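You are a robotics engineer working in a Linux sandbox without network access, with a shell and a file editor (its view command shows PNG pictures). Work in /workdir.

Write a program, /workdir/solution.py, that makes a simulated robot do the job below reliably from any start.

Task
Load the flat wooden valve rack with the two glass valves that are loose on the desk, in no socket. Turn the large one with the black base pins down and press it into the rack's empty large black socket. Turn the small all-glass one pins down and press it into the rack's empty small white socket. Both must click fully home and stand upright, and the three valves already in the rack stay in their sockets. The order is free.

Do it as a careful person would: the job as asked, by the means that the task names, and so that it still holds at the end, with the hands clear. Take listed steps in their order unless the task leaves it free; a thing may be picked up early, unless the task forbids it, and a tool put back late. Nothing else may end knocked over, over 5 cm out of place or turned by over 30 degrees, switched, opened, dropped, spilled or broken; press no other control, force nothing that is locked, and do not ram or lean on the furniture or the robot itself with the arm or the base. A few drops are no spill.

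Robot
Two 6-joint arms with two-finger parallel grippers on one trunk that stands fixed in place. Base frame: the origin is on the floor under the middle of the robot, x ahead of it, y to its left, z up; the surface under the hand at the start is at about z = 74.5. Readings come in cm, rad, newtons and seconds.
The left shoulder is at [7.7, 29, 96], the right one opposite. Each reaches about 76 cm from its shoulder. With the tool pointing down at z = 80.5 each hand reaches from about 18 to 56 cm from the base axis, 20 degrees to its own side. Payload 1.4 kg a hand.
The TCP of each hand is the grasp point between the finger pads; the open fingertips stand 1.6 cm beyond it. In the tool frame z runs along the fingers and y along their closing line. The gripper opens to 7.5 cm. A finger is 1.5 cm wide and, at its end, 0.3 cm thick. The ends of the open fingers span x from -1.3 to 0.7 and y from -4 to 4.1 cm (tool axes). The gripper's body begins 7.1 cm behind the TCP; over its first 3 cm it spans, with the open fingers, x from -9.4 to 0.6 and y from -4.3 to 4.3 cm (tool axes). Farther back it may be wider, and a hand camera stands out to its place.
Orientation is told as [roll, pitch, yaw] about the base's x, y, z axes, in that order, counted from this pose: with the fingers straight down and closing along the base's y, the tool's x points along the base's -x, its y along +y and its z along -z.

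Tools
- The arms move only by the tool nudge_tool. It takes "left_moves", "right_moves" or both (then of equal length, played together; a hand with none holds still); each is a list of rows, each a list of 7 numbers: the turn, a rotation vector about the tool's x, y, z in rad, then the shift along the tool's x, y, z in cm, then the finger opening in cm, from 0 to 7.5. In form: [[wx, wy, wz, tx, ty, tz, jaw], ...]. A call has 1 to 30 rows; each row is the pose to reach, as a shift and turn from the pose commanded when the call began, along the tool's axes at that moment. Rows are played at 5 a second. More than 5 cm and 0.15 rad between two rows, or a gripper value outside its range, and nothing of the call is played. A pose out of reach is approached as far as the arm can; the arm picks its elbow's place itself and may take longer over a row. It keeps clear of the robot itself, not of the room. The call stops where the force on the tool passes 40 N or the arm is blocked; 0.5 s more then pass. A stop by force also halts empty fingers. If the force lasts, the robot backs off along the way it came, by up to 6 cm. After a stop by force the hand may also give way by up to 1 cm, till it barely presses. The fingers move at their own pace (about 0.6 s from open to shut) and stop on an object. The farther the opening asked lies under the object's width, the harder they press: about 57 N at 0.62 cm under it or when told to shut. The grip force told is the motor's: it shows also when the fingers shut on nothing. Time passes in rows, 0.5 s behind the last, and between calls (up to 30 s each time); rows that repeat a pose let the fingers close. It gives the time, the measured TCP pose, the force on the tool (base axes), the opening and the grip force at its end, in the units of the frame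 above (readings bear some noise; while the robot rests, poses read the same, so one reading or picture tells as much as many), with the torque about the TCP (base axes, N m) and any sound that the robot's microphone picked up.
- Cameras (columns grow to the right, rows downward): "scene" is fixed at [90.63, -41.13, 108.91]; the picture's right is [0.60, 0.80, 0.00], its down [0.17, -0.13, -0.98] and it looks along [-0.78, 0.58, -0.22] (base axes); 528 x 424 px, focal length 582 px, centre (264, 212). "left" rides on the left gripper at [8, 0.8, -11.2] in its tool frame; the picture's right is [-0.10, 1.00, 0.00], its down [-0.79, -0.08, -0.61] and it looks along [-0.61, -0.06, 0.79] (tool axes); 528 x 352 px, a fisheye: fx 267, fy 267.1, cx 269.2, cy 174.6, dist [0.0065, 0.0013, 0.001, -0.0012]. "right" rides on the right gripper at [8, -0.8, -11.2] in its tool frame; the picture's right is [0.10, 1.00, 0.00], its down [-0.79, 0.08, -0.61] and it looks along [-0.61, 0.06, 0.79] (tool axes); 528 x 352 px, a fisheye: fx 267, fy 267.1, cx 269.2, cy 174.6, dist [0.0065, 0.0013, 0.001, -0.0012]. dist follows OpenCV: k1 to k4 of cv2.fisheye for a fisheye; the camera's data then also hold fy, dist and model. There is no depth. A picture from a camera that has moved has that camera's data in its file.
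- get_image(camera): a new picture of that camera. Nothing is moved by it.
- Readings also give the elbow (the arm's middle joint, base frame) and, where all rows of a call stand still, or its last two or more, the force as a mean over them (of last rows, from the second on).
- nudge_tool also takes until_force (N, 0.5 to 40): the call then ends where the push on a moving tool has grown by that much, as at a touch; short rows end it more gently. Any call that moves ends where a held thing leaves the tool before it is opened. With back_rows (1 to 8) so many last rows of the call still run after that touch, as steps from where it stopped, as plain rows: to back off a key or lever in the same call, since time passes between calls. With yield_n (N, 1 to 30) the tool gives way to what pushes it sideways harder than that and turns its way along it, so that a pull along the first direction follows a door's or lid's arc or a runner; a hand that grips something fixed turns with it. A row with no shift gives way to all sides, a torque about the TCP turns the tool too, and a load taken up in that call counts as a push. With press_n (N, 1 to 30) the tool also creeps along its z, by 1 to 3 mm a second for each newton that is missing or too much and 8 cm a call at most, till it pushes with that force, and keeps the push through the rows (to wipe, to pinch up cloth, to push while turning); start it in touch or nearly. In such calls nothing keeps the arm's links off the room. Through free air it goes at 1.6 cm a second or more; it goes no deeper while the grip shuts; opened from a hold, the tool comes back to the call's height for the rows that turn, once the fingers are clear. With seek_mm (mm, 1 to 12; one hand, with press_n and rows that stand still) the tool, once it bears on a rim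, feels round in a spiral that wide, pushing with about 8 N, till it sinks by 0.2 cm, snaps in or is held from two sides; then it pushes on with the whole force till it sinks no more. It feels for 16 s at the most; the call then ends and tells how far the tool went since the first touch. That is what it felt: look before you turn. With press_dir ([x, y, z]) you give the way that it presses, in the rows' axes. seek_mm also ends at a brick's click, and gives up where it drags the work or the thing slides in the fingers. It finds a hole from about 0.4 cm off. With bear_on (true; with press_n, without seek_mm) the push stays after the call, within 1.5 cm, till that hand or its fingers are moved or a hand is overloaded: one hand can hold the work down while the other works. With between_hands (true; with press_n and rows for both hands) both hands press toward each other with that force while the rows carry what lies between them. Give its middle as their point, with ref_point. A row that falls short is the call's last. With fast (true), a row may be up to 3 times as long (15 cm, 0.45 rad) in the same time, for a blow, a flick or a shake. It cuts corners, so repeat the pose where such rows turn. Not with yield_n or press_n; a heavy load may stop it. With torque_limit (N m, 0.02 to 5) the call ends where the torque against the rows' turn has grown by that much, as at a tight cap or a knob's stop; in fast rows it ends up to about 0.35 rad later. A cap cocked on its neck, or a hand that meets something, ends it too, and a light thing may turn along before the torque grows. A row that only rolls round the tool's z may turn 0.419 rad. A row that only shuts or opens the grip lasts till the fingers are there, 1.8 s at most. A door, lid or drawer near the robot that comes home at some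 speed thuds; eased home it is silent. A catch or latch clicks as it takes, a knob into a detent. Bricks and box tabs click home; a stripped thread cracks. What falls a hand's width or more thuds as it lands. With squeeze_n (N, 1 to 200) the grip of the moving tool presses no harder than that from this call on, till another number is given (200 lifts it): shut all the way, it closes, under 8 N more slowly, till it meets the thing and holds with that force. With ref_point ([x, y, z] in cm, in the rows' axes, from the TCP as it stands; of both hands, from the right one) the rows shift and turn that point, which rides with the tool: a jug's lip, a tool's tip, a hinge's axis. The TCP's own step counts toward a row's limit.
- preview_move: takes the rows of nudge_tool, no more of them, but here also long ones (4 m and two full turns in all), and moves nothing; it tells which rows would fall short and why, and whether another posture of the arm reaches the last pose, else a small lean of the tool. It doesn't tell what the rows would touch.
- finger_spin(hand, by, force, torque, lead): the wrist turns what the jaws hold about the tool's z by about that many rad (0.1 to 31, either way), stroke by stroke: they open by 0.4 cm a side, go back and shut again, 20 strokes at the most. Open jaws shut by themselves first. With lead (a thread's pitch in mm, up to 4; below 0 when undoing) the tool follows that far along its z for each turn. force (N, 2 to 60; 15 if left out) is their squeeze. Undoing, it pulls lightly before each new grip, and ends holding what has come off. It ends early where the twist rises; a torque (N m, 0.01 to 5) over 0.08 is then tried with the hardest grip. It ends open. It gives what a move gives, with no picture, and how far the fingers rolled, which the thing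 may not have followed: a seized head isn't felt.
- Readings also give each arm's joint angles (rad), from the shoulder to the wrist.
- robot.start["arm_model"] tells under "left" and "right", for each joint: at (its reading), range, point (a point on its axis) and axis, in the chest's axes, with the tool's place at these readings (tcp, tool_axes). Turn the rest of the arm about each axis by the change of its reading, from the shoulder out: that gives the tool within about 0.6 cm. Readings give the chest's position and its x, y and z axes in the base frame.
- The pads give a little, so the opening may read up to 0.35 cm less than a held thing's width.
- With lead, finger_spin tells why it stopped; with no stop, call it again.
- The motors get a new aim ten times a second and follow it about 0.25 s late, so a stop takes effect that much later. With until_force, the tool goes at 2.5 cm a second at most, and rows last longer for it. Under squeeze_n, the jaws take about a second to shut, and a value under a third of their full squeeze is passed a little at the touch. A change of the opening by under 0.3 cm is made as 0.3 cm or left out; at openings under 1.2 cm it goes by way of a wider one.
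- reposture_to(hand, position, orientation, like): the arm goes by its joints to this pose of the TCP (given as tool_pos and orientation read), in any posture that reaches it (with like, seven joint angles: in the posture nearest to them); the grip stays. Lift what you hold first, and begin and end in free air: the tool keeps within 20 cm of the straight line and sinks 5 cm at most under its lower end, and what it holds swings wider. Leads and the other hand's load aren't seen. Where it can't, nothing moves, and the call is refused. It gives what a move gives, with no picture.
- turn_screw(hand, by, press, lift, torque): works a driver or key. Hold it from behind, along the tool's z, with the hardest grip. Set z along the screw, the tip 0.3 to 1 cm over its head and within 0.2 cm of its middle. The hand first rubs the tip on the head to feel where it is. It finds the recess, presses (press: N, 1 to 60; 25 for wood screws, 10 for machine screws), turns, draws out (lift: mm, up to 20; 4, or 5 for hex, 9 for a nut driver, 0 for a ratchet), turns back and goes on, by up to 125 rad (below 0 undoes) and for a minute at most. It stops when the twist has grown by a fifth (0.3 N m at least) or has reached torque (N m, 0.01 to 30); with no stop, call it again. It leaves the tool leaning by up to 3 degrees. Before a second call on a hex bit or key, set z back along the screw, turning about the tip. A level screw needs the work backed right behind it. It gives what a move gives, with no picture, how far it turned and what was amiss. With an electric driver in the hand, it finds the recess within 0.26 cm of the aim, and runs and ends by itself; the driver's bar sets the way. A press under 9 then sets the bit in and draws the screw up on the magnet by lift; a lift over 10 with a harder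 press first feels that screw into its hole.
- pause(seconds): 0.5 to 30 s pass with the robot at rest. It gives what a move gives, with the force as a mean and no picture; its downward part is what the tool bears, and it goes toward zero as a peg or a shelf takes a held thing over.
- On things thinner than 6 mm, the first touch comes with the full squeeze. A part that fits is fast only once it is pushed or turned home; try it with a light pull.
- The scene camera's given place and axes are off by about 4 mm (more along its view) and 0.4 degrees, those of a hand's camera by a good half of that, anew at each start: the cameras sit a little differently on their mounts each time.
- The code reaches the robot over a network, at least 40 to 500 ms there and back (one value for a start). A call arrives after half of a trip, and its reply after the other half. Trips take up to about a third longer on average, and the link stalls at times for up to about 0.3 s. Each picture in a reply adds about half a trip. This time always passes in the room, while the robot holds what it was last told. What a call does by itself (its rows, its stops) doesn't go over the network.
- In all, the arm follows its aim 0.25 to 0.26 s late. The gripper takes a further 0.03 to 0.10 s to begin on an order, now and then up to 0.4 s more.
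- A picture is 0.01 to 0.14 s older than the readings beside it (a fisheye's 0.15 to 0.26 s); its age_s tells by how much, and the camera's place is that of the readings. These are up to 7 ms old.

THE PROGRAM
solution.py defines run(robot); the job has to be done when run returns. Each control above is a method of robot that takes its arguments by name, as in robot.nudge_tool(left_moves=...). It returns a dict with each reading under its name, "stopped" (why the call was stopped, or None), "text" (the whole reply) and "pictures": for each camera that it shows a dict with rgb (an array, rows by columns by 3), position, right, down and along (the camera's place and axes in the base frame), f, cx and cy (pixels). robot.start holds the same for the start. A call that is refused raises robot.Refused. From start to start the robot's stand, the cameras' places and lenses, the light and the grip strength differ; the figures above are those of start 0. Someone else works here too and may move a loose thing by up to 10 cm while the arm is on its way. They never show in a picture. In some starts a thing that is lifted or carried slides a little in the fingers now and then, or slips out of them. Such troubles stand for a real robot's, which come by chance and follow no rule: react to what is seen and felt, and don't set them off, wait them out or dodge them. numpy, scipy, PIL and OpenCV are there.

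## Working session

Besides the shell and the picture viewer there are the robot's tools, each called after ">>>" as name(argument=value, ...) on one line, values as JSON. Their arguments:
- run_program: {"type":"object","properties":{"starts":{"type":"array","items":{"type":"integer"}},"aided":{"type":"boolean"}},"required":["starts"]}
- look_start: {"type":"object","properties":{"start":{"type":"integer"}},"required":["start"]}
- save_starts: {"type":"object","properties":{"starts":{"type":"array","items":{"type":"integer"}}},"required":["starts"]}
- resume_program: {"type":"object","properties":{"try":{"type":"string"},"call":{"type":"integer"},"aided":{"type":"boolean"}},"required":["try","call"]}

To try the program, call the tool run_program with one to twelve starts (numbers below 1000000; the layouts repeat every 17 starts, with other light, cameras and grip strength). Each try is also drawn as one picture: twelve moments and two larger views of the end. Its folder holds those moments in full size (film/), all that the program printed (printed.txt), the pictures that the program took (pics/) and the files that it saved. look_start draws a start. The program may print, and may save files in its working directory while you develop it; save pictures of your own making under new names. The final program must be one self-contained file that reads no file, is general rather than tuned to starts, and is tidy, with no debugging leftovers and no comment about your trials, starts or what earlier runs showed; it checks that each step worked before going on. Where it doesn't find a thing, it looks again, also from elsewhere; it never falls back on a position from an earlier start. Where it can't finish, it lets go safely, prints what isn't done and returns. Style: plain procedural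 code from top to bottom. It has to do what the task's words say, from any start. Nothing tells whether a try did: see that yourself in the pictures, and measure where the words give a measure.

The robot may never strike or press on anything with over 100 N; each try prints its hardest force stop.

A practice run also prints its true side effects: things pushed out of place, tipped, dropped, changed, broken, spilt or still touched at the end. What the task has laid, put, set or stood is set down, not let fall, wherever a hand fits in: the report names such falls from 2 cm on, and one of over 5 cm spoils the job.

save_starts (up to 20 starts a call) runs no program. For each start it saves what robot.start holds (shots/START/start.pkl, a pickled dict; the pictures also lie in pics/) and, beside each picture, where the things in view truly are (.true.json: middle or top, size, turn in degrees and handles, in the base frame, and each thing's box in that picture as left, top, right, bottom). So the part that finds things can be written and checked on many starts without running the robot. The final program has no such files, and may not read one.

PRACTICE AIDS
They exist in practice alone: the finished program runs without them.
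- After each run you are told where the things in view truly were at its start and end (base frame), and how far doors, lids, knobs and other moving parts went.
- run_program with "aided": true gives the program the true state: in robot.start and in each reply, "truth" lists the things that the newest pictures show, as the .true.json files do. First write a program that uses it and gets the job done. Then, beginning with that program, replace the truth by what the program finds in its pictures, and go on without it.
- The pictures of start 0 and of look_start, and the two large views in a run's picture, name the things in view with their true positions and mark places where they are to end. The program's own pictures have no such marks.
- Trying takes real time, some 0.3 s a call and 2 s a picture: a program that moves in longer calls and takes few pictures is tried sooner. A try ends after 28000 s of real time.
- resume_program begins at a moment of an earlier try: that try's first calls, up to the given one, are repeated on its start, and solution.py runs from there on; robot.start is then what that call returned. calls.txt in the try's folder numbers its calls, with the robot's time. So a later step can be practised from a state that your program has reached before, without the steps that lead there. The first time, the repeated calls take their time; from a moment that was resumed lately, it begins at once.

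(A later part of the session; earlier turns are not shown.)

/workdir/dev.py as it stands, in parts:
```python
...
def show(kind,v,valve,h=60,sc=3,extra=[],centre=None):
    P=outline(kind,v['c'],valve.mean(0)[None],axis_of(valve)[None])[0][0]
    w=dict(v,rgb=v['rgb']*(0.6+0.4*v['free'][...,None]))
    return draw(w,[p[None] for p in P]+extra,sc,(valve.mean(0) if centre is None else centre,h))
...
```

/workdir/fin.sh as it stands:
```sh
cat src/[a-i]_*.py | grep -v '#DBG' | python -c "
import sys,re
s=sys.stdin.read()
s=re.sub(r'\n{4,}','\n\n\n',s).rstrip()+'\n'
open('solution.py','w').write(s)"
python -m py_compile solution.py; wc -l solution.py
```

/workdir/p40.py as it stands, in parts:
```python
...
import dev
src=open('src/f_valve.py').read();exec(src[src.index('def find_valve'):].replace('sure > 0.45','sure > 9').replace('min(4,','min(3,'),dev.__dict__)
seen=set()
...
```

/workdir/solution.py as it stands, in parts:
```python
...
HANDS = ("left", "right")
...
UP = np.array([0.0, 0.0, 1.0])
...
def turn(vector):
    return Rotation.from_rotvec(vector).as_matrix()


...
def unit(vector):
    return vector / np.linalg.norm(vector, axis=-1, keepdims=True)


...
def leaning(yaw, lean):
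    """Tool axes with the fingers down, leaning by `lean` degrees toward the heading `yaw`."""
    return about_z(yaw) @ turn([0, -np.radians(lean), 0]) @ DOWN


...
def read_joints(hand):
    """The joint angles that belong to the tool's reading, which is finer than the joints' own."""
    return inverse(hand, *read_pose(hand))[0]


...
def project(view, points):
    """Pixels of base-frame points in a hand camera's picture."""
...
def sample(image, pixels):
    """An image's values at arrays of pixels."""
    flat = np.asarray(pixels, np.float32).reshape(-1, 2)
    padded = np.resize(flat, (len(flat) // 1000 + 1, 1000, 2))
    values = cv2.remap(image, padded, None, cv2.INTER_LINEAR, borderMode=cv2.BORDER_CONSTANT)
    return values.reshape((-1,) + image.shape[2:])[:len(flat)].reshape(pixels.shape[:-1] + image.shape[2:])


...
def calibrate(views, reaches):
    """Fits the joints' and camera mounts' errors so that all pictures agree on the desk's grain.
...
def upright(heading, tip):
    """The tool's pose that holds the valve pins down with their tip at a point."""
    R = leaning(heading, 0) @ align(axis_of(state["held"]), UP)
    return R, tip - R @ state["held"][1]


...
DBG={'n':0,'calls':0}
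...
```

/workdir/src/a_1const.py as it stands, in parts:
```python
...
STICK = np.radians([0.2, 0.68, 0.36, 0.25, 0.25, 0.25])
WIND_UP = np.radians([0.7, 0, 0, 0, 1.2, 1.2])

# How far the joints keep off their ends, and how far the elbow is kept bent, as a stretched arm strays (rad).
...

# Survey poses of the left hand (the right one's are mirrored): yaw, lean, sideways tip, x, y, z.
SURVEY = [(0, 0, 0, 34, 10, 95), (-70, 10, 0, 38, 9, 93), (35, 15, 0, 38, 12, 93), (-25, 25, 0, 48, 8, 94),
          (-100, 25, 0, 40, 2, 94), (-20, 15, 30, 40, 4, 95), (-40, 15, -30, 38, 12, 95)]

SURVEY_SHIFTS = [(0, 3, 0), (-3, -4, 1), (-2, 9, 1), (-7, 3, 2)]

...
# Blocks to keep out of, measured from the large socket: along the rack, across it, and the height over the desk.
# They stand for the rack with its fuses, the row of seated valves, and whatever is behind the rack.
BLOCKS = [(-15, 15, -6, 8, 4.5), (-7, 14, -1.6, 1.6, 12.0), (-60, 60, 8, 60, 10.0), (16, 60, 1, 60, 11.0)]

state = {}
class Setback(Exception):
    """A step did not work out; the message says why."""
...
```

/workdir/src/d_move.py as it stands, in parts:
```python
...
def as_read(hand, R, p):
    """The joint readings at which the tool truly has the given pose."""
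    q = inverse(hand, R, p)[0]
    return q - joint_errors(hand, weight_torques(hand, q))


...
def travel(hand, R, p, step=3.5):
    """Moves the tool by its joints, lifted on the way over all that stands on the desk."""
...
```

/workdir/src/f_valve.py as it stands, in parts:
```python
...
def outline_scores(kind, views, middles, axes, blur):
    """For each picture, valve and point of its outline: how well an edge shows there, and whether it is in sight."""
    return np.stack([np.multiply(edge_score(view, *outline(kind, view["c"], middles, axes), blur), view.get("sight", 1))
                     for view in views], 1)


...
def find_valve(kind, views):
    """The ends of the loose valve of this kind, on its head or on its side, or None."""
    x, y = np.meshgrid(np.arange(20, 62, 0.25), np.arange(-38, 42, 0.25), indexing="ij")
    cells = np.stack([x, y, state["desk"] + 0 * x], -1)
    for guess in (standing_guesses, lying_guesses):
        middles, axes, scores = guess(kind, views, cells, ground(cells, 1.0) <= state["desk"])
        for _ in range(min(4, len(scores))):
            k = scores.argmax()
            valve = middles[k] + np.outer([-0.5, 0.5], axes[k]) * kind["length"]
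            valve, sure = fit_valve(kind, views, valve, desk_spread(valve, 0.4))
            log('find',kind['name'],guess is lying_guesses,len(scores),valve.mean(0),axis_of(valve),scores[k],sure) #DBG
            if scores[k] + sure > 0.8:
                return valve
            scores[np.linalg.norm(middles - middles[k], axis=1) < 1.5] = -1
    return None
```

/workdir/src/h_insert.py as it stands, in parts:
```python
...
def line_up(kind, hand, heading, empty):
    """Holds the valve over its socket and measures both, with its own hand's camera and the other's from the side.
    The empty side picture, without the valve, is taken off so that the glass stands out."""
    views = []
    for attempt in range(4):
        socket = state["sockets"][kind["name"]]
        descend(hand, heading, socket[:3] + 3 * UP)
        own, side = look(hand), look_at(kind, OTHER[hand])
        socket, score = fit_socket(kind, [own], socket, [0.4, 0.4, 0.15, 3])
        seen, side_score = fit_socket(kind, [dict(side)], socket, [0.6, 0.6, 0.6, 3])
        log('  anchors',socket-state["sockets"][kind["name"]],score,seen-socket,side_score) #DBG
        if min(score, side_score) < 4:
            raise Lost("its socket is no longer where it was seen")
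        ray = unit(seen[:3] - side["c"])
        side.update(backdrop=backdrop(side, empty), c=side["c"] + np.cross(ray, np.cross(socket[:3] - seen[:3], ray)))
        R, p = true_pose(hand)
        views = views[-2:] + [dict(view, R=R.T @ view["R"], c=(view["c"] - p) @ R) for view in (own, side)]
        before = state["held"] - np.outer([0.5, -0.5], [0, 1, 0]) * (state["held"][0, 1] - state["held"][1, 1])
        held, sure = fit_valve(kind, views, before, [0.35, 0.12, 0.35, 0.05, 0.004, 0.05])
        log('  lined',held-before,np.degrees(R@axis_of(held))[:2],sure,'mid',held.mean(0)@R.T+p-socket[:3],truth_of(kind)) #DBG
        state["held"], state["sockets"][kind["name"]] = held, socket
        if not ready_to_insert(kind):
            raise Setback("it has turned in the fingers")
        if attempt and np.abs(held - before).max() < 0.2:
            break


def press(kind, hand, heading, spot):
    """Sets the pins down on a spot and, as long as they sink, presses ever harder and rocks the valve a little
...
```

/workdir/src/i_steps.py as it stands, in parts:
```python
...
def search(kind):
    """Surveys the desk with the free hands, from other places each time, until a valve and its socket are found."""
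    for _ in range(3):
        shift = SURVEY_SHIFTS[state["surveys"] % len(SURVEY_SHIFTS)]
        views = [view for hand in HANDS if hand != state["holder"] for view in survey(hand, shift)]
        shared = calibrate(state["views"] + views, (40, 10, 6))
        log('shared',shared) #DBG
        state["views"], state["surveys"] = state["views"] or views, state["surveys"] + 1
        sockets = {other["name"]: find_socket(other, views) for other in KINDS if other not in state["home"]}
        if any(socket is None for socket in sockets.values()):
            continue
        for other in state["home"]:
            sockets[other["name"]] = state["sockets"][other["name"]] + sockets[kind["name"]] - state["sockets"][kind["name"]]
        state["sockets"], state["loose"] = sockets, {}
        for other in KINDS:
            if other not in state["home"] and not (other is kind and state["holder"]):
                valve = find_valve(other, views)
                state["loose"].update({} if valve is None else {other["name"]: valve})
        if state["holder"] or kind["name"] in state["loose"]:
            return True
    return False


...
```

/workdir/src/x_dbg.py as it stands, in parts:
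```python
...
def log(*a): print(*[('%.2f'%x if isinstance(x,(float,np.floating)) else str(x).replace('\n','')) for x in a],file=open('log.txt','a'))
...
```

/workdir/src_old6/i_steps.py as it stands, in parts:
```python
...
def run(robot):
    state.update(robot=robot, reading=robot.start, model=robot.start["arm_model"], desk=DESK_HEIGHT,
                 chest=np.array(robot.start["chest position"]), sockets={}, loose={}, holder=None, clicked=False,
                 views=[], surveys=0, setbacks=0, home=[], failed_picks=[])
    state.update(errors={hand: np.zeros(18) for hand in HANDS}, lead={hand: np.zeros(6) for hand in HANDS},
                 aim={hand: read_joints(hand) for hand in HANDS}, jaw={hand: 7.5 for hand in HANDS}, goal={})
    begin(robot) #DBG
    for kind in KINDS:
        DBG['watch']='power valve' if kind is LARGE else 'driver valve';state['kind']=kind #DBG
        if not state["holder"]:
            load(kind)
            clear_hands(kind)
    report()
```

```bash
cd /workdir; for s in 7 8 9 10; do echo == $s; grep -E "HOOK|stands|near|SETBACK|^find|^pick|reach," runs/038_start$s/log.txt | cut -c1-190; done
```

```text
== 7
find large valve False 3713 [37.94 10.99 79.26] [-0.  0.  1.] 0.60 0.61
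find small valve False 6387 [37.55 -2.91 77.45] [-0.  0.  1.] 0.53 0.58
pick -0.09 right foot 45 20
  near [[-0.46  0.29  0.07] [-0.46  0.22  0.07]] 3 0.64 [37.96 11.51 79.35]
  near [[-0.    0.1  -0.05] [-0.01  0.04 -0.04]] 1 0.65 [37.91 11.56 79.4 ]
  near [[-0.37  0.49  0.69] [-0.29  0.6   0.66]] 3 0.55 [39.72 13.2  95.45]
  near [[0.17 0.07 0.01] [0.11 0.02 0.04]] 1 0.43 [39.63 13.12 95.53]
HOOK drop 0.41 [[40.57 15.28 91.51] [40.19  7.57 86.15]]
SETBACK it slipped out of the fingers
find large valve False 4544 [ 52.04 -19.69  79.49] [ 0. -0.  1.] 0.25 0.26
find large valve False 4544 [33.88  3.11 79.42] [-0. -0.  1.] 0.23 0.26
find large valve False 4544 [44.23 42.14 79.39] [0. 0. 1.] 0.20 0.26
find large valve False 4544 [61.84 -2.69 79.42] [0. 0. 1.] 0.19 0.27
find large valve True 202 [35.82  0.76 76.15] [-0.62  0.78  0.  ] 0.57 0.63
find small valve False 6457 [60.47 -3.2  77.48] [-0.  0.  1.] 0.30 0.29
find small valve False 6457 [43.97 42.17 77.52] [-0. -0.  1.] 0.29 0.32
find small valve False 6457 [ 51.18 -19.12  77.71] [-0. -0.  1.] 0.26 0.34
find small valve False 6457 [ 51.24 -19.13  77.69] [-0. -0.  1.] 0.22 0.34
find small valve True 126 [ 52.39 -24.55  75.94] [0.01 1.   0.  ] 0.38 0.37
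find small valve True 126 [34.82 -6.6  75.69] [-0.63 -0.78  0.  ] 0.35 0.39
find small valve True 126 [ 52.39 -25.53  75.91] [-0. -1. -0.] 0.34 0.37
find small valve True 126 [ 52.53 -22.45  75.84] [ 0.01  1.   -0.  ] 0.32 0.32
pick -0.32 right foot 0 75
  near [[-0.32 -0.22 -0.23] [-0.32 -0.12 -0.21]] 2 0.61 [35.72  1.16 76.29]
  near [[ 0.08 -0.    0.01] [ 0.06  0.05  0.12]] 1 0.63 [35.76  1.08 76.24]
  near [[-0.06  0.32  0.48] [ 0.    0.24  0.46]] 3 0.54 [35.58  6.34 84.12]
  near [[ 0.1  -0.06  0.12] [ 0.08 -0.11  0.13]] 1 0.56 [35.64  6.19 84.17]
  stands [-0.74 -0.23] 0.62 0.57 [-0.12 -0.15  0.24] [-0.09  0.32  0.22] T[0.  0.  3.4] 0
find small valve False 6960 [60.87 -2.87 77.74] [-0.  0.  1.] 0.24 0.25
find small valve False 6960 [ 19.77 -11.09  77.53] [0. 0. 1.] 0.22 0.18
find small valve False 6960 [ 19.93 -12.69  77.58] [-0.  0.  1.] 0.22 0.22
find small valve False 6960 [ 20.65 -17.72  77.59] [0. 0. 1.] 0.20 0.23
find small valve True 103 [34.86 -6.47 75.74] [-0.58 -0.81 -0.  ] 0.37 0.49
pick -0.40 right foot 180 -62
  near [[ 0.31 -0.04  0.01] [ 0.31  0.04  0.01]] 3 0.55 [34.7  -6.69 75.58]
  near [[-0.    0.16  0.08] [-0.01  0.09  0.07]] 1 0.62 [34.62 -6.58 75.51]
HOOK drop 0.45 [[37.03  8.93 82.52] [33.76  4.71 80.82]]
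SETBACK it slipped out of the fingers
find small valve False 6207 [60.44 -3.31 77.61] [-0.  0.  1.] 0.28 0.31
find small valve False 6207 [ 51.1  -19.31  77.69] [-0.  0.  1.] 0.27 0.27
find small valve False 6207 [43.3  42.15 77.62] [-0. -0.  1.] 0.23 0.27
find small valve False 6207 [ 51.27 -17.69  77.7 ] [-0.  0.  1.] 0.23 0.26
find small valve True 119 [36.3   7.18 75.83] [-0.62 -0.79 -0.  ] 0.42 0.50
pick -0.40 right foot 180 -62
  near [[-0.24  0.3   0.29] [-0.25  0.13  0.27]] 3 0.59 [36.35  7.59 75.7 ]
  near [[ 0.05  0.05 -0.07] [ 0.07  0.16 -0.03]] 1 0.57 [36.22  7.58 75.71]
  near [[-0.23  0.31  0.85] [ 0.02  0.3   0.71]] 3 0.59 [31.8  14.35 83.83]
  near [[ 0.06 -0.12 -0.11] [ 0.1  -0.13 -0.14]] 1 0.56 [31.75 14.38 84.01]
  stands [-1.5   0.92] 0.58 0.67 [ 0.16 -0.11 -0.15] [-0.55  0.01 -0.38] T[0.   0.   2.15] 1
== 8
find large valve False 4072 [37.81  6.53 79.21] [-0.  0.  1.] 0.58 0.60
find small valve False 6569 [37.53 -7.39 77.38] [-0. -0.  1.] 0.57 0.67
pick -0.09 right foot 45 20
  near [[-0.11  0.35  0.14] [-0.1   0.29  0.14]] 3 0.55 [37.67  6.85 79.11]
  near [[ 0.05  0.01 -0.01] [ 0.03 -0.01 -0.  ]] 1 0.65 [37.63  6.83 79.11]
  near [[-0.58 -0.1   0.23] [-1.11  0.18  0.43]] 3 0.60 [34.1  17.84 88.11]
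  near [[ 0.21 -0.1  -0.02] [-0.03 -0.08  0.07]] 1 0.54 [34.17 17.8  88.21]
HOOK drop 0.88 [[41.   15.03 89.25] [40.2  13.36 80.04]]
SETBACK it slipped out of the fingers
find large valve False 3488 [ 51.96 -23.97  79.27] [0. 0. 1.] 0.27 0.25
find large valve False 3488 [43.65 37.98 79.12] [-0.  0.  1.] 0.21 0.27
find large valve False 3488 [61.56 -7.24 79.17] [-0. -0.  1.] 0.21 0.28
find large valve False 3488 [ 49.38 -24.15  79.02] [-0. -0.  1.] 0.18 0.20
find large valve True 39 [ 51.72 -30.04  76.06] [ 0.02 -1.   -0.  ] 0.30 0.39
find large valve True 39 [ 52.76 -28.58  76.28] [ 0.06  1.   -0.  ] 0.28 0.32
find large valve True 39 [ 51.68 -29.32  76.07] [-0.  1.  0.] -1.00 0.37
find large valve True 39 [ 51.68 -29.32  76.07] [-0.  1.  0.] -1.00 0.37
find small valve False 6027 [37.55 -7.72 77.36] [-0. -0.  1.] 0.58 0.62
find large valve False 3972 [61.78 -6.64 79.11] [0. 0. 1.] 0.21 0.34
find large valve False 3972 [42.55 38.85 79.08] [-0.  0.  1.] 0.20 0.20
find large valve False 3972 [37.21 -7.52 79.15] [-0. -0.  1.] 0.18 0.22
find large valve False 3972 [ 47.37 -26.16  79.15] [-0. -0.  1.] 0.17 0.18
find large valve True 23 [ 53.01 -30.53  76.22] [ 0. -1. -0.] 0.27 0.31
find large valve True 23 [ 53.02 -29.11  76.23] [ 0.03  1.   -0.  ] 0.25 0.32
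find large valve True 23 [ 53.   -30.89  76.2 ] [ 0.01 -1.   -0.  ] -1.00 0.31
find large valve True 23 [ 53.   -30.89  76.2 ] [ 0.01 -1.   -0.  ] -1.00 0.31
find small valve False 6428 [37.6  -7.09 77.32] [-0. -0.  1.] 0.57 0.65
find large valve False 2972 [61.79 -7.01 79.25] [ 0. -0.  1.] 0.24 0.31
find large valve False 2972 [40.42 38.92 79.23] [-0.  0.  1.] 0.20 0.22
find large valve False 2972 [ 60.47 -10.04  79.29] [-0. -0.  1.] 0.17 0.22
find large valve False 2972 [40.53 39.36 79.18] [-0.  0.  1.] 0.17 0.25
find large valve True 78 [ 52.76 -30.11  76.44] [ 0.07 -1.   -0.  ] 0.32 0.38
find large valve True 78 [ 52.93 -28.93  76.39] [ 0.04  1.   -0.  ] 0.32 0.36
find large valve True 78 [ 52.87 -27.98  76.44] [ 0.04  1.   -0.  ] 0.27 0.35
find large valve True 78 [ 52.76 -30.29  76.48] [ 0.05 -1.   -0.  ] -1.00 0.39
find small valve False 5965 [37.5  -7.29 77.52] [-0. -0.  1.] 0.58 0.64
pick -0.27 left foot 315 20
  near [[-0.37 -0.43  0.49] [-0.37 -0.44  0.49]] 3 0.50 [37.53 -7.97 77.19]
  near [[ 0.01 -0.17 -0.08] [ 0.02 -0.18 -0.08]] 1 0.61 [37.37 -8.04 77.26]
HOOK drop 0.22 [[ 36.34 -11.88  75.74] [ 36.46 -10.29  81.11]]
SETBACK it slipped out of the fingers
find large valve False 3668 [61.89 -6.98 79.15] [-0. -0.  1.] 0.24 0.33
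find large valve False 3668 [44.52 38.15 79.2 ] [ 0. -0.  1.] 0.23 0.24
find large valve False 3668 [ 47.36 -29.82  79.36] [ 0. -0.  1.] 0.19 0.23
find large valve False 3668 [61.02 -9.94 79.35] [-0. -0.  1.] 0.18 0.20
find large valve True 60 [ 52.91 -28.65  76.3 ] [ 0.04  1.   -0.  ] 0.30 0.38
find large valve True 60 [ 52.83 -30.3   76.31] [-0.03 -1.   -0.  ] 0.29 0.36
find large valve True 60 [ 52.87 -27.68  76.4 ] [ 0.04  1.   -0.  ] 0.26 0.34
find large valve True 60 [ 52.83 -30.34  76.31] [-0.03 -1.   -0.  ] -1.00 0.35
find small valve False 6518 [44.02 38.07 77.35] [-0.  0.  1.] 0.27 0.29
find small valve False 6518 [60.85 -7.42 77.44] [0. 0. 1.] 0.24 0.24
find small valve False 6518 [ 49.93 -23.29  77.34] [0. 0. 1.] 0.22 0.21
find small valve False 6518 [28.46 -6.03 77.29] [-0.  0.  1.] 0.22 0.25
find small valve True 108 [ 52.46 -30.27  75.77] [-0.02  1.    0.  ] 0.39 0.34
find small valve True 108 [ 52.5  -30.75  75.75] [ 0.02 -1.   -0.  ] 0.35 0.35
find small valve True 108 [28.55 -6.66 75.45] [ 0.1   0.99 -0.01] 0.34 0.50
pick -0.42 left foot 180 -62
  near [[-0.58 -0.37  0.6 ] [-0.54 -0.23  0.69]] 3 0.60 [28.17 -7.42 75.15]
  near [[-0.08 -0.09 -0.18] [-0.08 -0.05 -0.17]] 1 0.62 [28.1  -7.39 75.34]
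  near [[-0.51 -0.02  0.49] [-0.27 -0.02  0.36]] 3 0.52 [ 29.64 -11.8   84.49]
  near [[ 0.25  0.12 -0.1 ] [ 0.21  0.09 -0.08]] 1 0.61 [ 29.44 -11.71  84.65]
  stands [0.05 0.52] 0.56 0.64 [-0.2  -0.42 -0.33] [-0.26 -0.16  0.26] T[0.   0.   2.15] 0
== 9
find large valve False 3488 [38.18  1.49 79.26] [ 0. -0.  1.] 0.57 0.60
find small valve False 6507 [ 37.98 -12.54  77.43] [-0.  0.  1.] 0.57 0.63
pick -0.27 right foot 45 20
  near [[-0.05  0.18  0.04] [-0.05  0.14  0.04]] 3 0.55 [38.13  1.65 79.24]
  near [[-0.03  0.02 -0.02] [-0.04  0.05 -0.02]] 1 0.60 [38.14  1.69 79.27]
  near [[-0.41  0.21  0.35] [-0.53  0.39  0.41]] 3 0.63 [31.35 14.68 84.78]
  near [[-0.08  0.03  0.04] [-0.05 -0.07  0.02]] 1 0.63 [31.38 14.68 84.72]
HOOK drop 0.47 [[36.53 14.86 82.67] [33.15  7.89 77.34]]
SETBACK it slipped out of the fingers
find large valve False 3998 [34.29  8.88 79.23] [0. 0. 1.] 0.26 0.28
find large valve False 3998 [ 61.37 -12.23  79.3 ] [-0. -0.  1.] 0.21 0.30
find large valve False 3998 [34.3   8.86 79.23] [0. 0. 1.] 0.21 0.28
find large valve False 3998 [ 60.9  -15.18  79.22] [-0. -0.  1.] 0.19 0.20
find large valve True 126 [35.76 11.09 76.11] [-0.55 -0.83  0.  ] 0.48 0.63
find small valve False 6226 [ 38.   -12.56  77.47] [-0.  0.  1.] 0.54 0.60
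pick -0.40 right foot 180 -62
  near [[-0.38  0.39  0.1 ] [-0.37  0.26  0.12]] 3 0.60 [35.71 11.58 76.18]
  near [[ 0.04  0.02 -0.09] [ 0.06  0.14 -0.05]] 1 0.62 [35.6  11.56 76.22]
  near [[-0.6   0.55  0.56] [-0.74  0.75  0.63]] 3 0.54 [35.28 14.89 82.96]
  near [[ 0.04 -0.07  0.09] [ 0.03 -0.14  0.09]] 1 0.51 [35.36 14.78 83.  ]
  stands [-0.48 -0.41] 0.53 0.53 [-0.12 -0.16  0.22] [ 0.17  0.46 -0.31] T[0.  0.  3.4] 0
pick -0.23 left foot 300 35
  near [[-0.39 -0.41  0.51] [-0.39 -0.41  0.51]] 3 0.48 [ 38.01 -13.29  77.28]
  near [[ 0.02 -0.14 -0.09] [ 0.02 -0.13 -0.1 ]] 1 0.51 [ 37.87 -13.32  77.35]
HOOK drop 0.41 [[27.96 -0.58 74.54] [32.    0.91 78.12]]
SETBACK it slipped out of the fingers
find small valve False 6614 [ 61.64 -12.01  77.5 ] [0. 0. 1.] 0.24 0.35
find small valve False 6614 [20.46 -9.94 77.34] [0. 0. 1.] 0.20 0.21
find small valve False 6614 [ 60.69 -13.92  77.36] [-0.  0.  1.] 0.18 0.19
find small valve False 6614 [ 21.17 -31.31  77.35] [0. 0. 1.] 0.18 0.21
find small valve True 33 [31.97 -3.76 75.67] [ 0.97  0.24 -0.  ] 0.30 0.49
find small valve True 33 [ 53.37 -35.15  75.84] [-0.1  1.  -0. ] 0.28 0.37
find small valve True 33 [31.96 -3.76 75.67] [ 0.97  0.24 -0.  ] -1.00 0.49
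find small valve True 33 [31.96 -3.76 75.67] [ 0.97  0.24 -0.  ] -1.00 0.49
find small valve False 6098 [ 20.28 -23.29  77.36] [-0. -0.  1.] 0.25 0.26
find small valve False 6098 [ 61.59 -12.46  77.51] [-0.  0.  1.] 0.25 0.37
find small valve False 6098 [ 20.25 -25.08  77.36] [-0. -0.  1.] 0.24 0.25
find small valve False 6098 [ 52.27 -27.1   77.6 ] [0. 0. 1.] 0.23 0.25
find small valve True 19 [31.96 -3.98 75.7 ] [ 0.97  0.25 -0.  ] 0.32 0.49
pick -0.42 left foot 0 90
  near [[ 0.5  -0.37  0.14] [ 0.5  -0.51  0.16]] 3 0.53 [31.58 -4.53 75.55]
  near [[ 0.03 -0.06 -0.09] [ 0.03 -0.18 -0.09]] 1 0.58 [31.58 -4.65 75.64]
  near [[-0.19 -0.26  0.13] [-0.08 -0.49  0.08]] 3 0.59 [28.28  4.72 85.22]
  near [[-0.1  -0.14 -0.05] [-0.08  0.01 -0.06]] 1 0.58 [28.21  4.76 85.31]
  stands [3.73 1.58] 0.51 0.65 [-0.12  0.02 -0.17] [0.03 0.01 0.39] T[0.2  0.1  2.25] 5
  stands [0.51 0.78] 0.54 0.64 [-0.04 -0.25 -0.24] [0.08 0.03 0.04] T[0.1  0.   2.25] 1
== 10
find large valve False 4043 [38.6  10.87 79.25] [-0.  0.  1.] 0.61 0.63
find small valve False 6234 [38.32 -3.1  77.43] [-0.  0.  1.] 0.58 0.59
pick -0.09 right foot 30 20
  near [[-0.33  0.52  0.04] [-0.34  0.42  0.04]] 3 0.57 [38.4  11.4  79.32]
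  near [[ 0.03  0.04 -0.01] [ 0.02  0.01 -0.  ]] 1 0.66 [38.36 11.41 79.32]
  near [[-1.11  0.45  0.85] [-0.86  0.55  0.75]] 3 0.56 [39.96 13.09 94.73]
  near [[ 0.2  -0.14 -0.12] [ 0.09 -0.04 -0.07]] 1 0.58 [39.94 13.13 94.92]
HOOK drop 0.46 [[41.17 15.43 90.9 ] [40.58  8.16 84.97]]
SETBACK it slipped out of the fingers
find large valve False 4043 [ 52.82 -20.03  79.17] [-0. -0.  1.] 0.26 0.28
find large valve False 4043 [38.87  7.25 79.23] [-0. -0.  1.] 0.20 0.24
find large valve False 4043 [44.28 42.13 79.2 ] [-0.  0.  1.] 0.19 0.27
find large valve False 4043 [62.6  -2.81 79.17] [ 0. -0.  1.] 0.18 0.28
find large valve True 244 [40.8   4.93 76.01] [-0.61  0.79 -0.  ] 0.61 0.67
find small valve False 6222 [38.39 -3.32 77.36] [-0.  0.  1.] 0.56 0.59
pick -0.57 right foot 180 -90
  near [[0.36 0.27 0.08] [0.36 0.15 0.01]] 2 0.63 [40.75  5.34 75.97]
  near [[-0.02  0.06  0.05] [-0.02 -0.14  0.13]] 1 0.63 [40.72  5.3  75.88]
  near [[ 0.09  0.34  0.21] [-0.27 -0.01  0.34]] 3 0.56 [31.25  2.88 89.45]
  near [[-0.1  -0.12  0.05] [-0.16  0.04  0.07]] 1 0.62 [31.2   2.74 89.47]
  stands [-0.07 -0.38] 0.60 0.50 [-0.   -0.01  0.14] [-0.29  0.19  0.45] T[0.  0.  3.4] 0
pick -0.36 right foot 30 20
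  near [[-0.08  0.28  0.29] [-0.08  0.27  0.29]] 3 0.56 [38.37 -3.   77.11]
  near [[-0.03  0.07  0.02] [-0.01  0.07  0.01]] 1 0.59 [38.35 -2.93 77.11]
HOOK drop 0.56 [[42.74 14.   81.  ] [42.22  9.47 84.25]]
SETBACK it slipped out of the fingers
find small valve False 6323 [61.64 -3.04 77.29] [0. 0. 1.] 0.25 0.27
find small valve False 6323 [ 20.93 -15.04  77.13] [ 0. -0.  1.] 0.20 0.22
find small valve False 6323 [ 21.31 -17.72  77.23] [0. 0. 1.] 0.19 0.20
find small valve False 6323 [ 20.41 -10.87  77.18] [0. 0. 1.] 0.18 0.15
find small valve True 127 [41.76 10.69 75.47] [-0.1   0.99 -0.  ] 0.42 0.54
pick -0.80 left foot 180 -62
  near [[0.06 0.21 0.19] [0.06 0.14 0.18]] 3 0.56 [41.94 10.67 75.28]
  near [[ 0.03 -0.08  0.  ] [ 0.05 -0.11  0.03]] 1 0.59 [41.84 10.68 75.24]
  near [[-0.59 -0.11  0.44] [-0.58 -0.08  0.43]] 3 0.51 [31.8  -3.36 83.03]
  near [[0.05 0.11 0.25] [0.05 0.19 0.24]] 1 0.57 [31.85 -3.1  82.9 ]
  stands [1.98 0.96] 0.49 0.65 [ 0.21 -0.17 -0.05] [-0.19 -0.13  0.24] T[0.   0.   2.15] 1
  stands [1.13 0.76] 0.48 0.66 [ 0.2  -0.22 -0.05] [-0.33 -0.    0.24] T[-0.1   0.    2.15] 1
```

```bash
cd /workdir; python - <<'E'
import re,glob,numpy as np
np.set_printoptions(precision=2,suppress=True,linewidth=170)
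for d in sorted(glob.glob('runs/038*')):
    L=open(d+'/log.txt').read().split('\n')
    for h in 'lr':
        E=np.array([[float(v) for v in l.split('[')[1].rstrip(']').split()] for l in L if l.startswith('      res '+h)])
        print(d[5:],h,len(E),'mean',E.mean(0),'sd',E.std(0),'max',np.abs(E).max(0))
E
cat sm.sh; sh sm.sh 038 | cut -c1-170 | head -60; grep -c "out of reach" runs/038*/log.txt
```

```text
038_start10 l 55 mean [-0.   -0.04  0.05 -0.05 -0.02  0.01] sd [0.12 0.28 0.25 0.28 0.23 0.27] max [0.29 0.76 0.75 0.83 0.69 0.8 ]
038_start10 r 76 mean [-0.    0.04  0.03  0.01 -0.02 -0.01] sd [0.12 0.29 0.28 0.35 0.22 0.19] max [0.58 1.18 0.91 1.69 0.62 0.69]
038_start7 l 60 mean [-0.01 -0.06  0.02  0.01 -0.    0.01] sd [0.1  0.29 0.23 0.29 0.28 0.18] max [0.36 0.72 0.72 1.56 0.67 0.48]
038_start7 r 74 mean [-0.02 -0.03  0.02 -0.   -0.03 -0.02] sd [0.11 0.24 0.27 0.26 0.24 0.19] max [0.34 0.56 1.09 0.68 0.83 0.4 ]
038_start8 l 71 mean [-0.01  0.01  0.   -0.01 -0.02  0.01] sd [0.11 0.24 0.27 0.29 0.19 0.23] max [0.28 0.69 0.66 1.   0.46 0.78]
038_start8 r 61 mean [-0.01 -0.02  0.03 -0.02 -0.02 -0.  ] sd [0.12 0.29 0.25 0.27 0.23 0.19] max [0.33 0.85 0.57 0.98 0.64 0.51]
038_start9 l 78 mean [-0.02 -0.03  0.04 -0.03 -0.03  0.01] sd [0.11 0.24 0.25 0.31 0.22 0.27] max [0.38 0.62 0.7  0.85 0.64 0.86]
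038_start9 r 78 mean [-0.   -0.02  0.03  0.   -0.04  0.  ] sd [0.14 0.22 0.26 0.27 0.2  0.18] max [0.5  0.63 0.69 0.76 0.72 0.51]
for d in runs/$1*; do echo "== $d $(grep -c 'touch' $d/log.txt) pecks, $(grep -c lined $d/log.txt) lineups, snaps $(grep -c snap $d/log.txt)"; grep -E "SETBACK|FAR|seated|thud|stopped" $d/log.txt | sed 's/  */ /g' | cut -c1-170 | head -${2:-6}; done
== runs/038_start10 2 pecks, 4 lineups, snaps 2
SETBACK it slipped out of the fingers
SETBACK it slipped out of the fingers
#240 r t=566 [54.12 2.93 80.84] F [-1.8, -1.5, 1.7] j 1.94 ([53.6, 4.0, 79.7], 1) heard: snap stops so far: 1 stopped in row 8 (right hand): the arm was blocked; the comm
== runs/038_start7 8 pecks, 6 lineups, snaps 2
SETBACK it slipped out of the fingers
SETBACK it slipped out of the fingers
== runs/038_start8 1 pecks, 2 lineups, snaps 1
#62 l t=155 [40.92 14.53 86.94] F [-1.5, 0.2, -2.0] j 0.00 heard: thud
SETBACK it slipped out of the fingers
SETBACK it slipped out of the fingers
== runs/038_start9 4 pecks, 4 lineups, snaps 2
SETBACK it slipped out of the fingers
SETBACK it slipped out of the fingers
runs/038_start10/log.txt:0
runs/038_start7/log.txt:0
runs/038_start8/log.txt:0
runs/038_start9/log.txt:0
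```

```bash
cd /workdir; grep -n -B22 -A12 "^#240 " runs/038_start10/log.txt | grep -v "  res" | cut -c1-330
```

```text
409-#230 look 79 left line_up
410-  anchors [-0.06 -0.1  -0.05 -0.24] 12.22 [ 0.04 -0.18 -0.13 -0.47] 9.21
411-  lined [[ 0.21 -0.03 -0.13] [ 0.27 -0.01 -0.18]] [-0.98 -0.3 ] 0.58 mid [-0.26 -0.1   5.88] T[-0.3  -0.1   6.05] 1
412-#231 r t=548 [54.23  2.78 84.8 ] F [-0.6, -1.0, 2.1] j 1.94  ([53.6, 4.0, 83.6], 0)
413-    descend [ 0.16 -0.03  0.13] trim [ 0.12  0.04  0.37 -0.52  0.04 -0.27]
414-#232 look 80 right line_up
415-#233 look 81 left line_up
416-  anchors [ 0.04  0.07 -0.08  0.23] 12.04 [-0.04 -0.23 -0.02  2.36] 8.66
417-  lined [[ 0.02  0.01  0.05] [-0.01  0.02  0.08]] [0.41 0.32] 0.57 mid [ 0.13 -0.08  5.95] T[0.1  0.   6.05] 0
418-#234 r t=552 [54.1   2.92 82.09] F [0.5, 0.5, 2.3] j 1.94  ([53.6, 4.1, 80.9], 0)
419-    descend [0.03 0.05 0.03] trim [-0.    0.23 -0.03 -0.03 -0.19 -0.14]
420-   spot [0. 0. 0.] [0.03 0.05 0.43]
421-#235 r t=555 [54.14  2.86 81.55] F [-2.3, -1.1, 3.3] j 1.94  ([53.6, 4.0, 80.5], 1)
422-    touch [ 0.03  0.   -0.1 ]
423-#236 r t=557 [54.08  2.82 81.29] F [-3.7, -1.8, 5.1] j 1.94  ([53.6, 4.0, 80.3], 1)
424-    press 5 [-0.04 -0.05 -0.36] 0.26 T[0.1  0.   2.75] 1
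425-#237 r t=559 [54.    2.83 81.05] F [-4.5, -2.4, 9.0] j 1.94  ([53.6, 4.0, 80.2], 1)
426-    press 9 [-0.12 -0.04 -0.6 ] 0.50 T[0.1  0.   2.65] 1
427-#238 r t=561 [53.92  2.8  80.8 ] F [-3.7, -2.9, 11.9] j 1.94  ([53.6, 4.0, 80.1], 1)
428-    press 12 [-0.23 -0.08 -0.85] 0.75 T[0.1  0.   2.55] 1
429-#239 r t=564 [53.84  2.68 80.55] F [-3.5, -1.1, 15.8] j 1.94  ([53.6, 4.0, 80.0], 1)
430-    press 15 [-0.33 -0.19 -1.1 ] 1.00 T[0.1  0.   2.45] 1
431:#240 r t=566 [54.12  2.93 80.84] F [-1.8, -1.5, 1.7] j 1.94  ([53.6, 4.0, 79.7], 1) heard: snap stops so far: 1 stopped in row 8 (right hand): the arm was blocked; the commanded pose is now the measured one
432-    press 18 [ 0.01  0.07 -0.81] 0.71 T[0.   0.   2.15] 1
433-#241 r t=568 [54.05  2.84 80.55] F [1.5, 1.5, 8.7] j 1.94  ([53.6, 4.0, 79.7], 1) stops so far: 1
434-#242 r t=568 [54.09  2.88 80.62] F [-4.7, -2.9, 7.4] j 1.94  ([53.6, 4.0, 79.7], 1) stops so far: 1
435-#243 r t=570 [54.13  2.94 80.86] F [-2.7, -1.4, 1.4] j 1.94  ([53.6, 4.0, 79.7], 1) stops so far: 1
436-#244 r t=571 [54.14  2.94 80.85] F [-2.5, -0.6, 0.7] j 3.52  ([53.6, 4.0, 79.7], 1) stops so far: 1
437-#245 r t=573 [51.37  1.   83.81] F [4.9, 3.5, -1.8] j 3.52  ([53.6, 4.0, 79.7], 1) stops so far: 1
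439-#246 look 82 left straighten
440-#247 look 83 right straighten
441-  stands [1.98 0.96] 0.49 0.65 [ 0.21 -0.17 -0.05] [-0.19 -0.13  0.24] T[0.   0.   2.15] 1
442-#248 r t=576 [53.88  2.95 80.37] F [-5.0, -3.4, -0.3] j 3.52  ([53.6, 4.0, 79.7], 1) stops so far: 1
```

```bash
cd /workdir; python - <<'E'
def sub(f,a,b):
    s=open(f).read();assert s.count(a)==1,(f,a,s.count(a));open(f,'w').write(s.replace(a,b))
sub('src/a_1const.py','''and whatever is behind the rack.
BLOCKS = [(-15, 15, -6, 8, 4.5), (-7, 14, -1.6, 1.6, 12.0), (-60, 60, 8, 60, 10.0), (16, 60, 1, 60, 11.0)]''','''and whatever is behind the rack or beside it.
BLOCKS = [(-15, 15, -6, 8, 4.5), (-7, 14, -1.6, 1.6, 12.0), (-60, 60, 8, 60, 10.0), (16, 60, 1, 60, 11.0),
          (-60, -30, -8, 60, 8.0)]''')
sub('src/f_valve.py','scores[k] + sure > 0.8','scores[k] + sure > 0.72')
sub('src/f_valve.py','''            scores[np.linalg.norm(middles - middles[k], axis=1) < 1.5] = -1
''','''            scores[np.linalg.norm(middles - middles[k], axis=1) < 1.5] = -1
''')
E
sh fin.sh; awk 'length>120{print FILENAME": "FNR": "length}' solution.py; python -m pyflakes solution.py 2>&1 | head; python - <<'E'
import ast,re
s=open('/workdir/solution.py').read();t=ast.parse(s)
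names=[n.name for n in t.body if isinstance(n,(ast.FunctionDef,ast.ClassDef))]+[x.id for n in t.body if isinstance(n,ast.Assign) for tg in n.targets for x in ast.walk(tg) if isinstance(x,ast.Name)]
print([n for n in names+['product','maximum_filter1d','cKDTree'] if len(re.findall(r'\b'+n+r'\b',s))<2])
for f in t.body:
    if isinstance(f,ast.FunctionDef):
        st={x.id for x in ast.walk(f) if isinstance(x,ast.Name) and isinstance(x.ctx,ast.Store)}|{a.arg for a in f.args.args};ld={x.id for x in ast.walk(f) if isinstance(x,ast.Name) and isinstance(x.ctx,ast.Load)}
        if st-ld-{'_'}:print(f.name,st-ld-{'_'})
E
```

```text
1247 solution.py
solution.py: 457: 124
solution.py: 607: 122
solution.py: 643: 121
solution.py: 711: 122
solution.py: 721: 121
solution.py: 725: 121
solution.py: 952: 128
solution.py: 1075: 125
solution.py: 1241: 121
python3.13: No module named pyflakes
[]
line_up {'sure'}
search {'shared'}
```

```bash
cd /workdir; grep -h "^shared" runs/03*/log.txt | cut -c1-160 | awk 'NR%3==0' | head -20; grep -h "lined" runs/02[6-9]*/log.txt runs/03*/log.txt | sed -E 's/.*\] ([0-9.]+) mid.*/\1/' | sort | head -8 | tr '\n' ' '; for n in 457 607 643 711 721 725 952 1075 1241; do sed -n ${n}p solution.py; done
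```

```text
shared [1246  729  508  481  653  713  919 1280  788  558  421  747  777  875 1341  832  548  571  724  908 1075 1356  787  683  393  685  736  874]
shared [1293  762  472  523  713  731  932 1292  773  569  390  697  766  889 1392  797  809  424  640  716  876 1348  947  494  557  777 1003 1034]
shared [1176  713  486  455  625  663  870 1151  746  531  401  682  723  823 1234  703  547  423  682  692  861 1218  702  433  364  750  684  818]
shared [540 336 230 226 281 313 400 559 339 243 163 339 305 386]
shared [498 262 205 192 293 287 351 532 313 231 164 300 307 369]
shared [1214  625  487  413  628  670  836 1302  728  562  362  703  718  857 1266  798  789  639  654  924 1018 1381  970  775  682  686 1020 1049]
shared [1105  571  484  374  563  607  761 1196  694  522  382  700  677  816 1252  698  536  442  596  782  983 1259  767  678  406  679  740  848]
shared [592 358 219 245 381 365 441 554 399 235 174 342 405 438]
shared [1182  620  476  313  626  618  835 1137  632  455  312  626  556  766 1225  692  720  383  573  649  783 1185  855  400  551  743  862  965]
shared [625 413 265 281 374 368 415 610 408 270 218 340 406 421]
shared [1219  651  513  463  636  667  912 1239  680  490  340  721  558  746 1281  695  735  375  555  654  825 1346  891  422  515  801  905 1049]
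shared [1334  702  475  345  755  621  843 1298  756  549  411  767  709  948 1499  937  494  640  919  999 1204 1540  854  783  416  690  742  990]
shared [1200  672  529  331  563  545  774 1244  770  588  470  760  803 1026 1361  848  496  508  702  826 1100 1403  873  724  431  699  761 1031]
shared [1321  762  472  530  772  696  932 1303  779  563  353  770  796  940 1459  893  804  420  650  716  968 1442  992  510  589  888  996 1148]
shared [1250  731  485  494  697  641  880 1205  785  534  384  774  789  878 1392  793  516  447  795  707 1000 1343  886  506  435  832  735  998]
shared [1142  636  485  287  510  514  822 1230  724  409  401  788  698  833 1310  889  494  500  708  880 1133 1332  845  698  330  650  675  951]
  lined [[ 0.05 -0.16 -0.02] [-0.04 -0.22 -0.02]] [-0.64  0.06] 0.62   lined [[ 0.08  0.15 -0.  ] [ 0.08  0.16 -0.  ]] [0.06 0.31] 0.54   lined [[ 0.08 -0.2   0.01] [ 0.04  0.    0.01]] [-0.1   1.46] 0.58   lined [[ 0.21  0.02  0.03] [-0.56 -0.42  0.11]] [-8.18 -0.1 ] 0.29   lined [[ 0.38  0.16  0.11] [-1.13 -0.01  0.23]] [-9.05  2.02] 0.57   lined [[ 0.63 -0.17 -0.35] [-0.59 -0.03 -0.21]] [-9.41  4.01] 0.56   lined [[ 0.67 -0.39  0.37] [ 0.59 -0.34  0.37]] [-0.48  0.95] 0.44   lined [[ 0.69  0.08  0.28] [-1.07  0.35  0.54]] [-12.4    5.92] 0.46         heights = np.maximum(heights, top * ((u > u0 - margin) & (u < u1 + margin) & (v > v0 - margin) & (v < v1 + margin)))
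        travel(hand, leaning(side * yaw, lean) @ turn([np.radians(side * tip), 0, 0]), np.array([x, side * y, z]) + shift)
            values = sample(cv2.GaussianBlur(channel, (0, 0), 0.6 + blur / 2), project(view, poses[:, None, :3] + spots))
    """How surely each of many valves is there: both sides, the head, and the foot or collar must show in all pictures."""
    """The valve's ends and the evidence for it, near a first guess. The spread is that of its middle and of its axis."""
        total, seen = outline_scores(kind, views, middle + changes[:, :3], unit(axis + changes[:, 3:]), blur).sum((1, 3))
    steps = [(0.8, 0), (1.4, 0.5), (1.4, 1), (1.4, 1), (1.3, 0.5), (1.0, 0.2), (0.7, 0), (0.45, 0), (0.25, 0), (0.1, 0), (0, 0)]
            sockets[other["name"]] = state["sockets"][other["name"]] + sockets[kind["name"]] - state["sockets"][kind["name"]]
                 failed_picks=[], goal={}, lead={hand: np.zeros(6) for hand in HANDS}, jaw={hand: 7.5 for hand in HANDS})
```

```bash
cd /workdir; grep -h "lined" runs/02[6-9]*/log.txt runs/03*/log.txt | sed -E 's/.*\] +([0-9]\.[0-9]+)( mid.*|$)/\1/' | sort | head -14 | tr '\n' ' '; grep -h "lined" runs/02[6-9]*/log.txt runs/03*/log.txt | wc -l; grep -B3 -A8 "\] 0.29" runs/02[6-9]*/log.txt runs/03*/log.txt | grep -E "lined|HOOK" | cut -c1-200 | head
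```

```text
0.29 0.33 0.41 0.43 0.44 0.44 0.44 0.44 0.44 0.44 0.44 0.44 0.45 0.45 179
runs/026_start1/log.txt:  lined [[ 0.21  0.02  0.03] [-0.56 -0.42  0.11]] [-8.18 -0.1 ] 0.29
```

```bash
cd /workdir; python - <<'E'
def sub(f,a,b):
    s=open(f).read();assert s.count(a)==1,(f,a,s.count(a));open(f,'w').write(s.replace(a,b))
sub('src/d_move.py','''        heights = np.maximum(heights, top * ((u > u0 - margin) & (u < u1 + margin) & (v > v0 - margin) & (v < v1 + margin)))
''','''        inside = (u > u0 - margin) & (u < u1 + margin) & (v > v0 - margin) & (v < v1 + margin)
        heights = np.maximum(heights, top * inside)
''')
sub('src/d_move.py','''        travel(hand, leaning(side * yaw, lean) @ turn([np.radians(side * tip), 0, 0]), np.array([x, side * y, z]) + shift)
''','''        R = leaning(side * yaw, lean) @ turn([np.radians(side * tip), 0, 0])
        travel(hand, R, np.array([x, side * y, z]) + shift)
''')
sub('src/e_sock.py','''            values = sample(cv2.GaussianBlur(channel, (0, 0), 0.6 + blur / 2), project(view, poses[:, None, :3] + spots))
''','''            channel = cv2.GaussianBlur(channel, (0, 0), 0.6 + blur / 2)
            values = sample(channel, project(view, poses[:, None, :3] + spots))
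''')
sub('src/f_valve.py','both sides, the head, and the foot or collar must show in all pictures.','both sides, the head, and the foot or collar must all show.')
sub('src/f_valve.py','The spread is that of its middle and of its axis.','The spread is that of its middle and axis.')
sub('src/f_valve.py','''        total, seen = outline_scores(kind, views, middle + changes[:, :3], unit(axis + changes[:, 3:]), blur).sum((1, 3))
''','''        middles, axes = middle + changes[:, :3], unit(axis + changes[:, 3:])
        total, seen = outline_scores(kind, views, middles, axes, blur).sum((1, 3))
''')
sub('src/h_insert.py','''    steps = [(0.8, 0), (1.4, 0.5), (1.4, 1), (1.4, 1), (1.3, 0.5), (1.0, 0.2), (0.7, 0), (0.45, 0), (0.25, 0), (0.1, 0), (0, 0)]
    goals = [as_read(hand, *upright(heading, tip + height * UP)) + share * WIND_UP for height, share in steps]
''','''    goals = [as_read(hand, *upright(heading, tip + height * UP)) + share * WIND_UP for height, share in DESCENT]
''')
sub('src/a_1const.py','''WIND_UP = np.radians([0.7, 0, 0, 0, 1.2, 1.2])
''','''
# The last way down to a socket: heights over the goal (cm), each with its share of a small wind-up of the joints.
DESCENT = [(0.8, 0), (1.4, 0.5), (1.4, 1), (1.4, 1), (1.3, 0.5), (1.0, 0.2), (0.7, 0), (0.45, 0), (0.25, 0), (0.1, 0),
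           (0, 0)]
WIND_UP = np.radians([0.7, 0, 0, 0, 1.2, 1.2])
''')
sub('src/a_1const.py','''(-40, 15, -30, 38, 12, 95)]

SURVEY_SHIFTS''','''(-40, 15, -30, 38, 12, 95)]
SURVEY_SHIFTS''')
sub('src/a_1const.py','yaw, lean, sideways tip, x, y, z.','yaw, lean, sideways tip, x, y, z.\n# Each new survey is shifted, so that it sees the desk from elsewhere.')
sub('src/i_steps.py','''            sockets[other["name"]] = state["sockets"][other["name"]] + sockets[kind["name"]] - state["sockets"][kind["name"]]
''','''            rack_shift = sockets[kind["name"]] - state["sockets"][kind["name"]]
            sockets[other["name"]] = state["sockets"][other["name"]] + rack_shift
''')
sub('src/i_steps.py','''        shared = calibrate(state["views"] + views, (40, 10, 6))
        log('shared',shared) #DBG
        state["views"], state["surveys"] = state["views"] or views, state["surveys"] + 1
''','''        state["surveys"] += 1
        if np.median(calibrate(state["views"] + views, (40, 10, 6))) < 50:
            continue
        state["views"] = state["views"] or views
''')
sub('src/i_steps.py','''                 failed_picks=[], goal={}, lead={hand: np.zeros(6) for hand in HANDS}, jaw={hand: 7.5 for hand in HANDS})
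    state["aim"] = {hand: read_joints(hand) for hand in HANDS}
''','''                 failed_picks=[])
    state.update(aim={hand: read_joints(hand) for hand in HANDS}, goal={}, lead={hand: np.zeros(6) for hand in HANDS},
                 jaw={hand: 7.5 for hand in HANDS})
''')
sub('src/h_insert.py','''        if attempt and np.abs(held - before).max() < 0.2:
            break
''','''        if attempt and np.abs(held - before).max() < 0.2:
            break
    if sure < 0.25:
        raise Setback("it is not seen in the fingers")
''')
E
sh fin.sh; awk 'length>120{print FILENAME": "FNR": "length}' solution.py; grep -n "^def \|^# ---" solution.py | wc -l; grep -n -B3 "^# ---" solution.py | head -50
```

```text
1260 solution.py
112
80-    """A valve or its socket is not where it was thought to be."""
81-
82-
83:# ---------------------------------------------------------------- geometry
--
151-    return about_z(yaw) @ turn([0, -np.radians(lean), 0]) @ DOWN
152-
153-
154:# ---------------------------------------------------------------- arms
--
218-                     for j in range(6)])
219-
220-
221:# ---------------------------------------------------------------- cameras
--
342-    return best, scores.max()
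343-
344-
345:# ---------------------------------------------------------------- calibration on the desk's grain
--
443-    return shared
444-
445-
446:# ---------------------------------------------------------------- moving
--
616-    return views
617-
618-
619:# ---------------------------------------------------------------- finding the sockets
--
685-    return pose if score > 3.5 else None
686-
687-
688:# ---------------------------------------------------------------- finding the valves
--
805-    return None
806-
807-
808:# ---------------------------------------------------------------- planning
--
928-    return R, tip - R @ state["held"][1]
929-
930-
931:# ---------------------------------------------------------------- pressing a valve in
--
1068-        move(hand, righting @ R, socket + righting @ (p - socket), step=0.3, within=0.1)
1069-
1070-
1071:# ---------------------------------------------------------------- the steps
```

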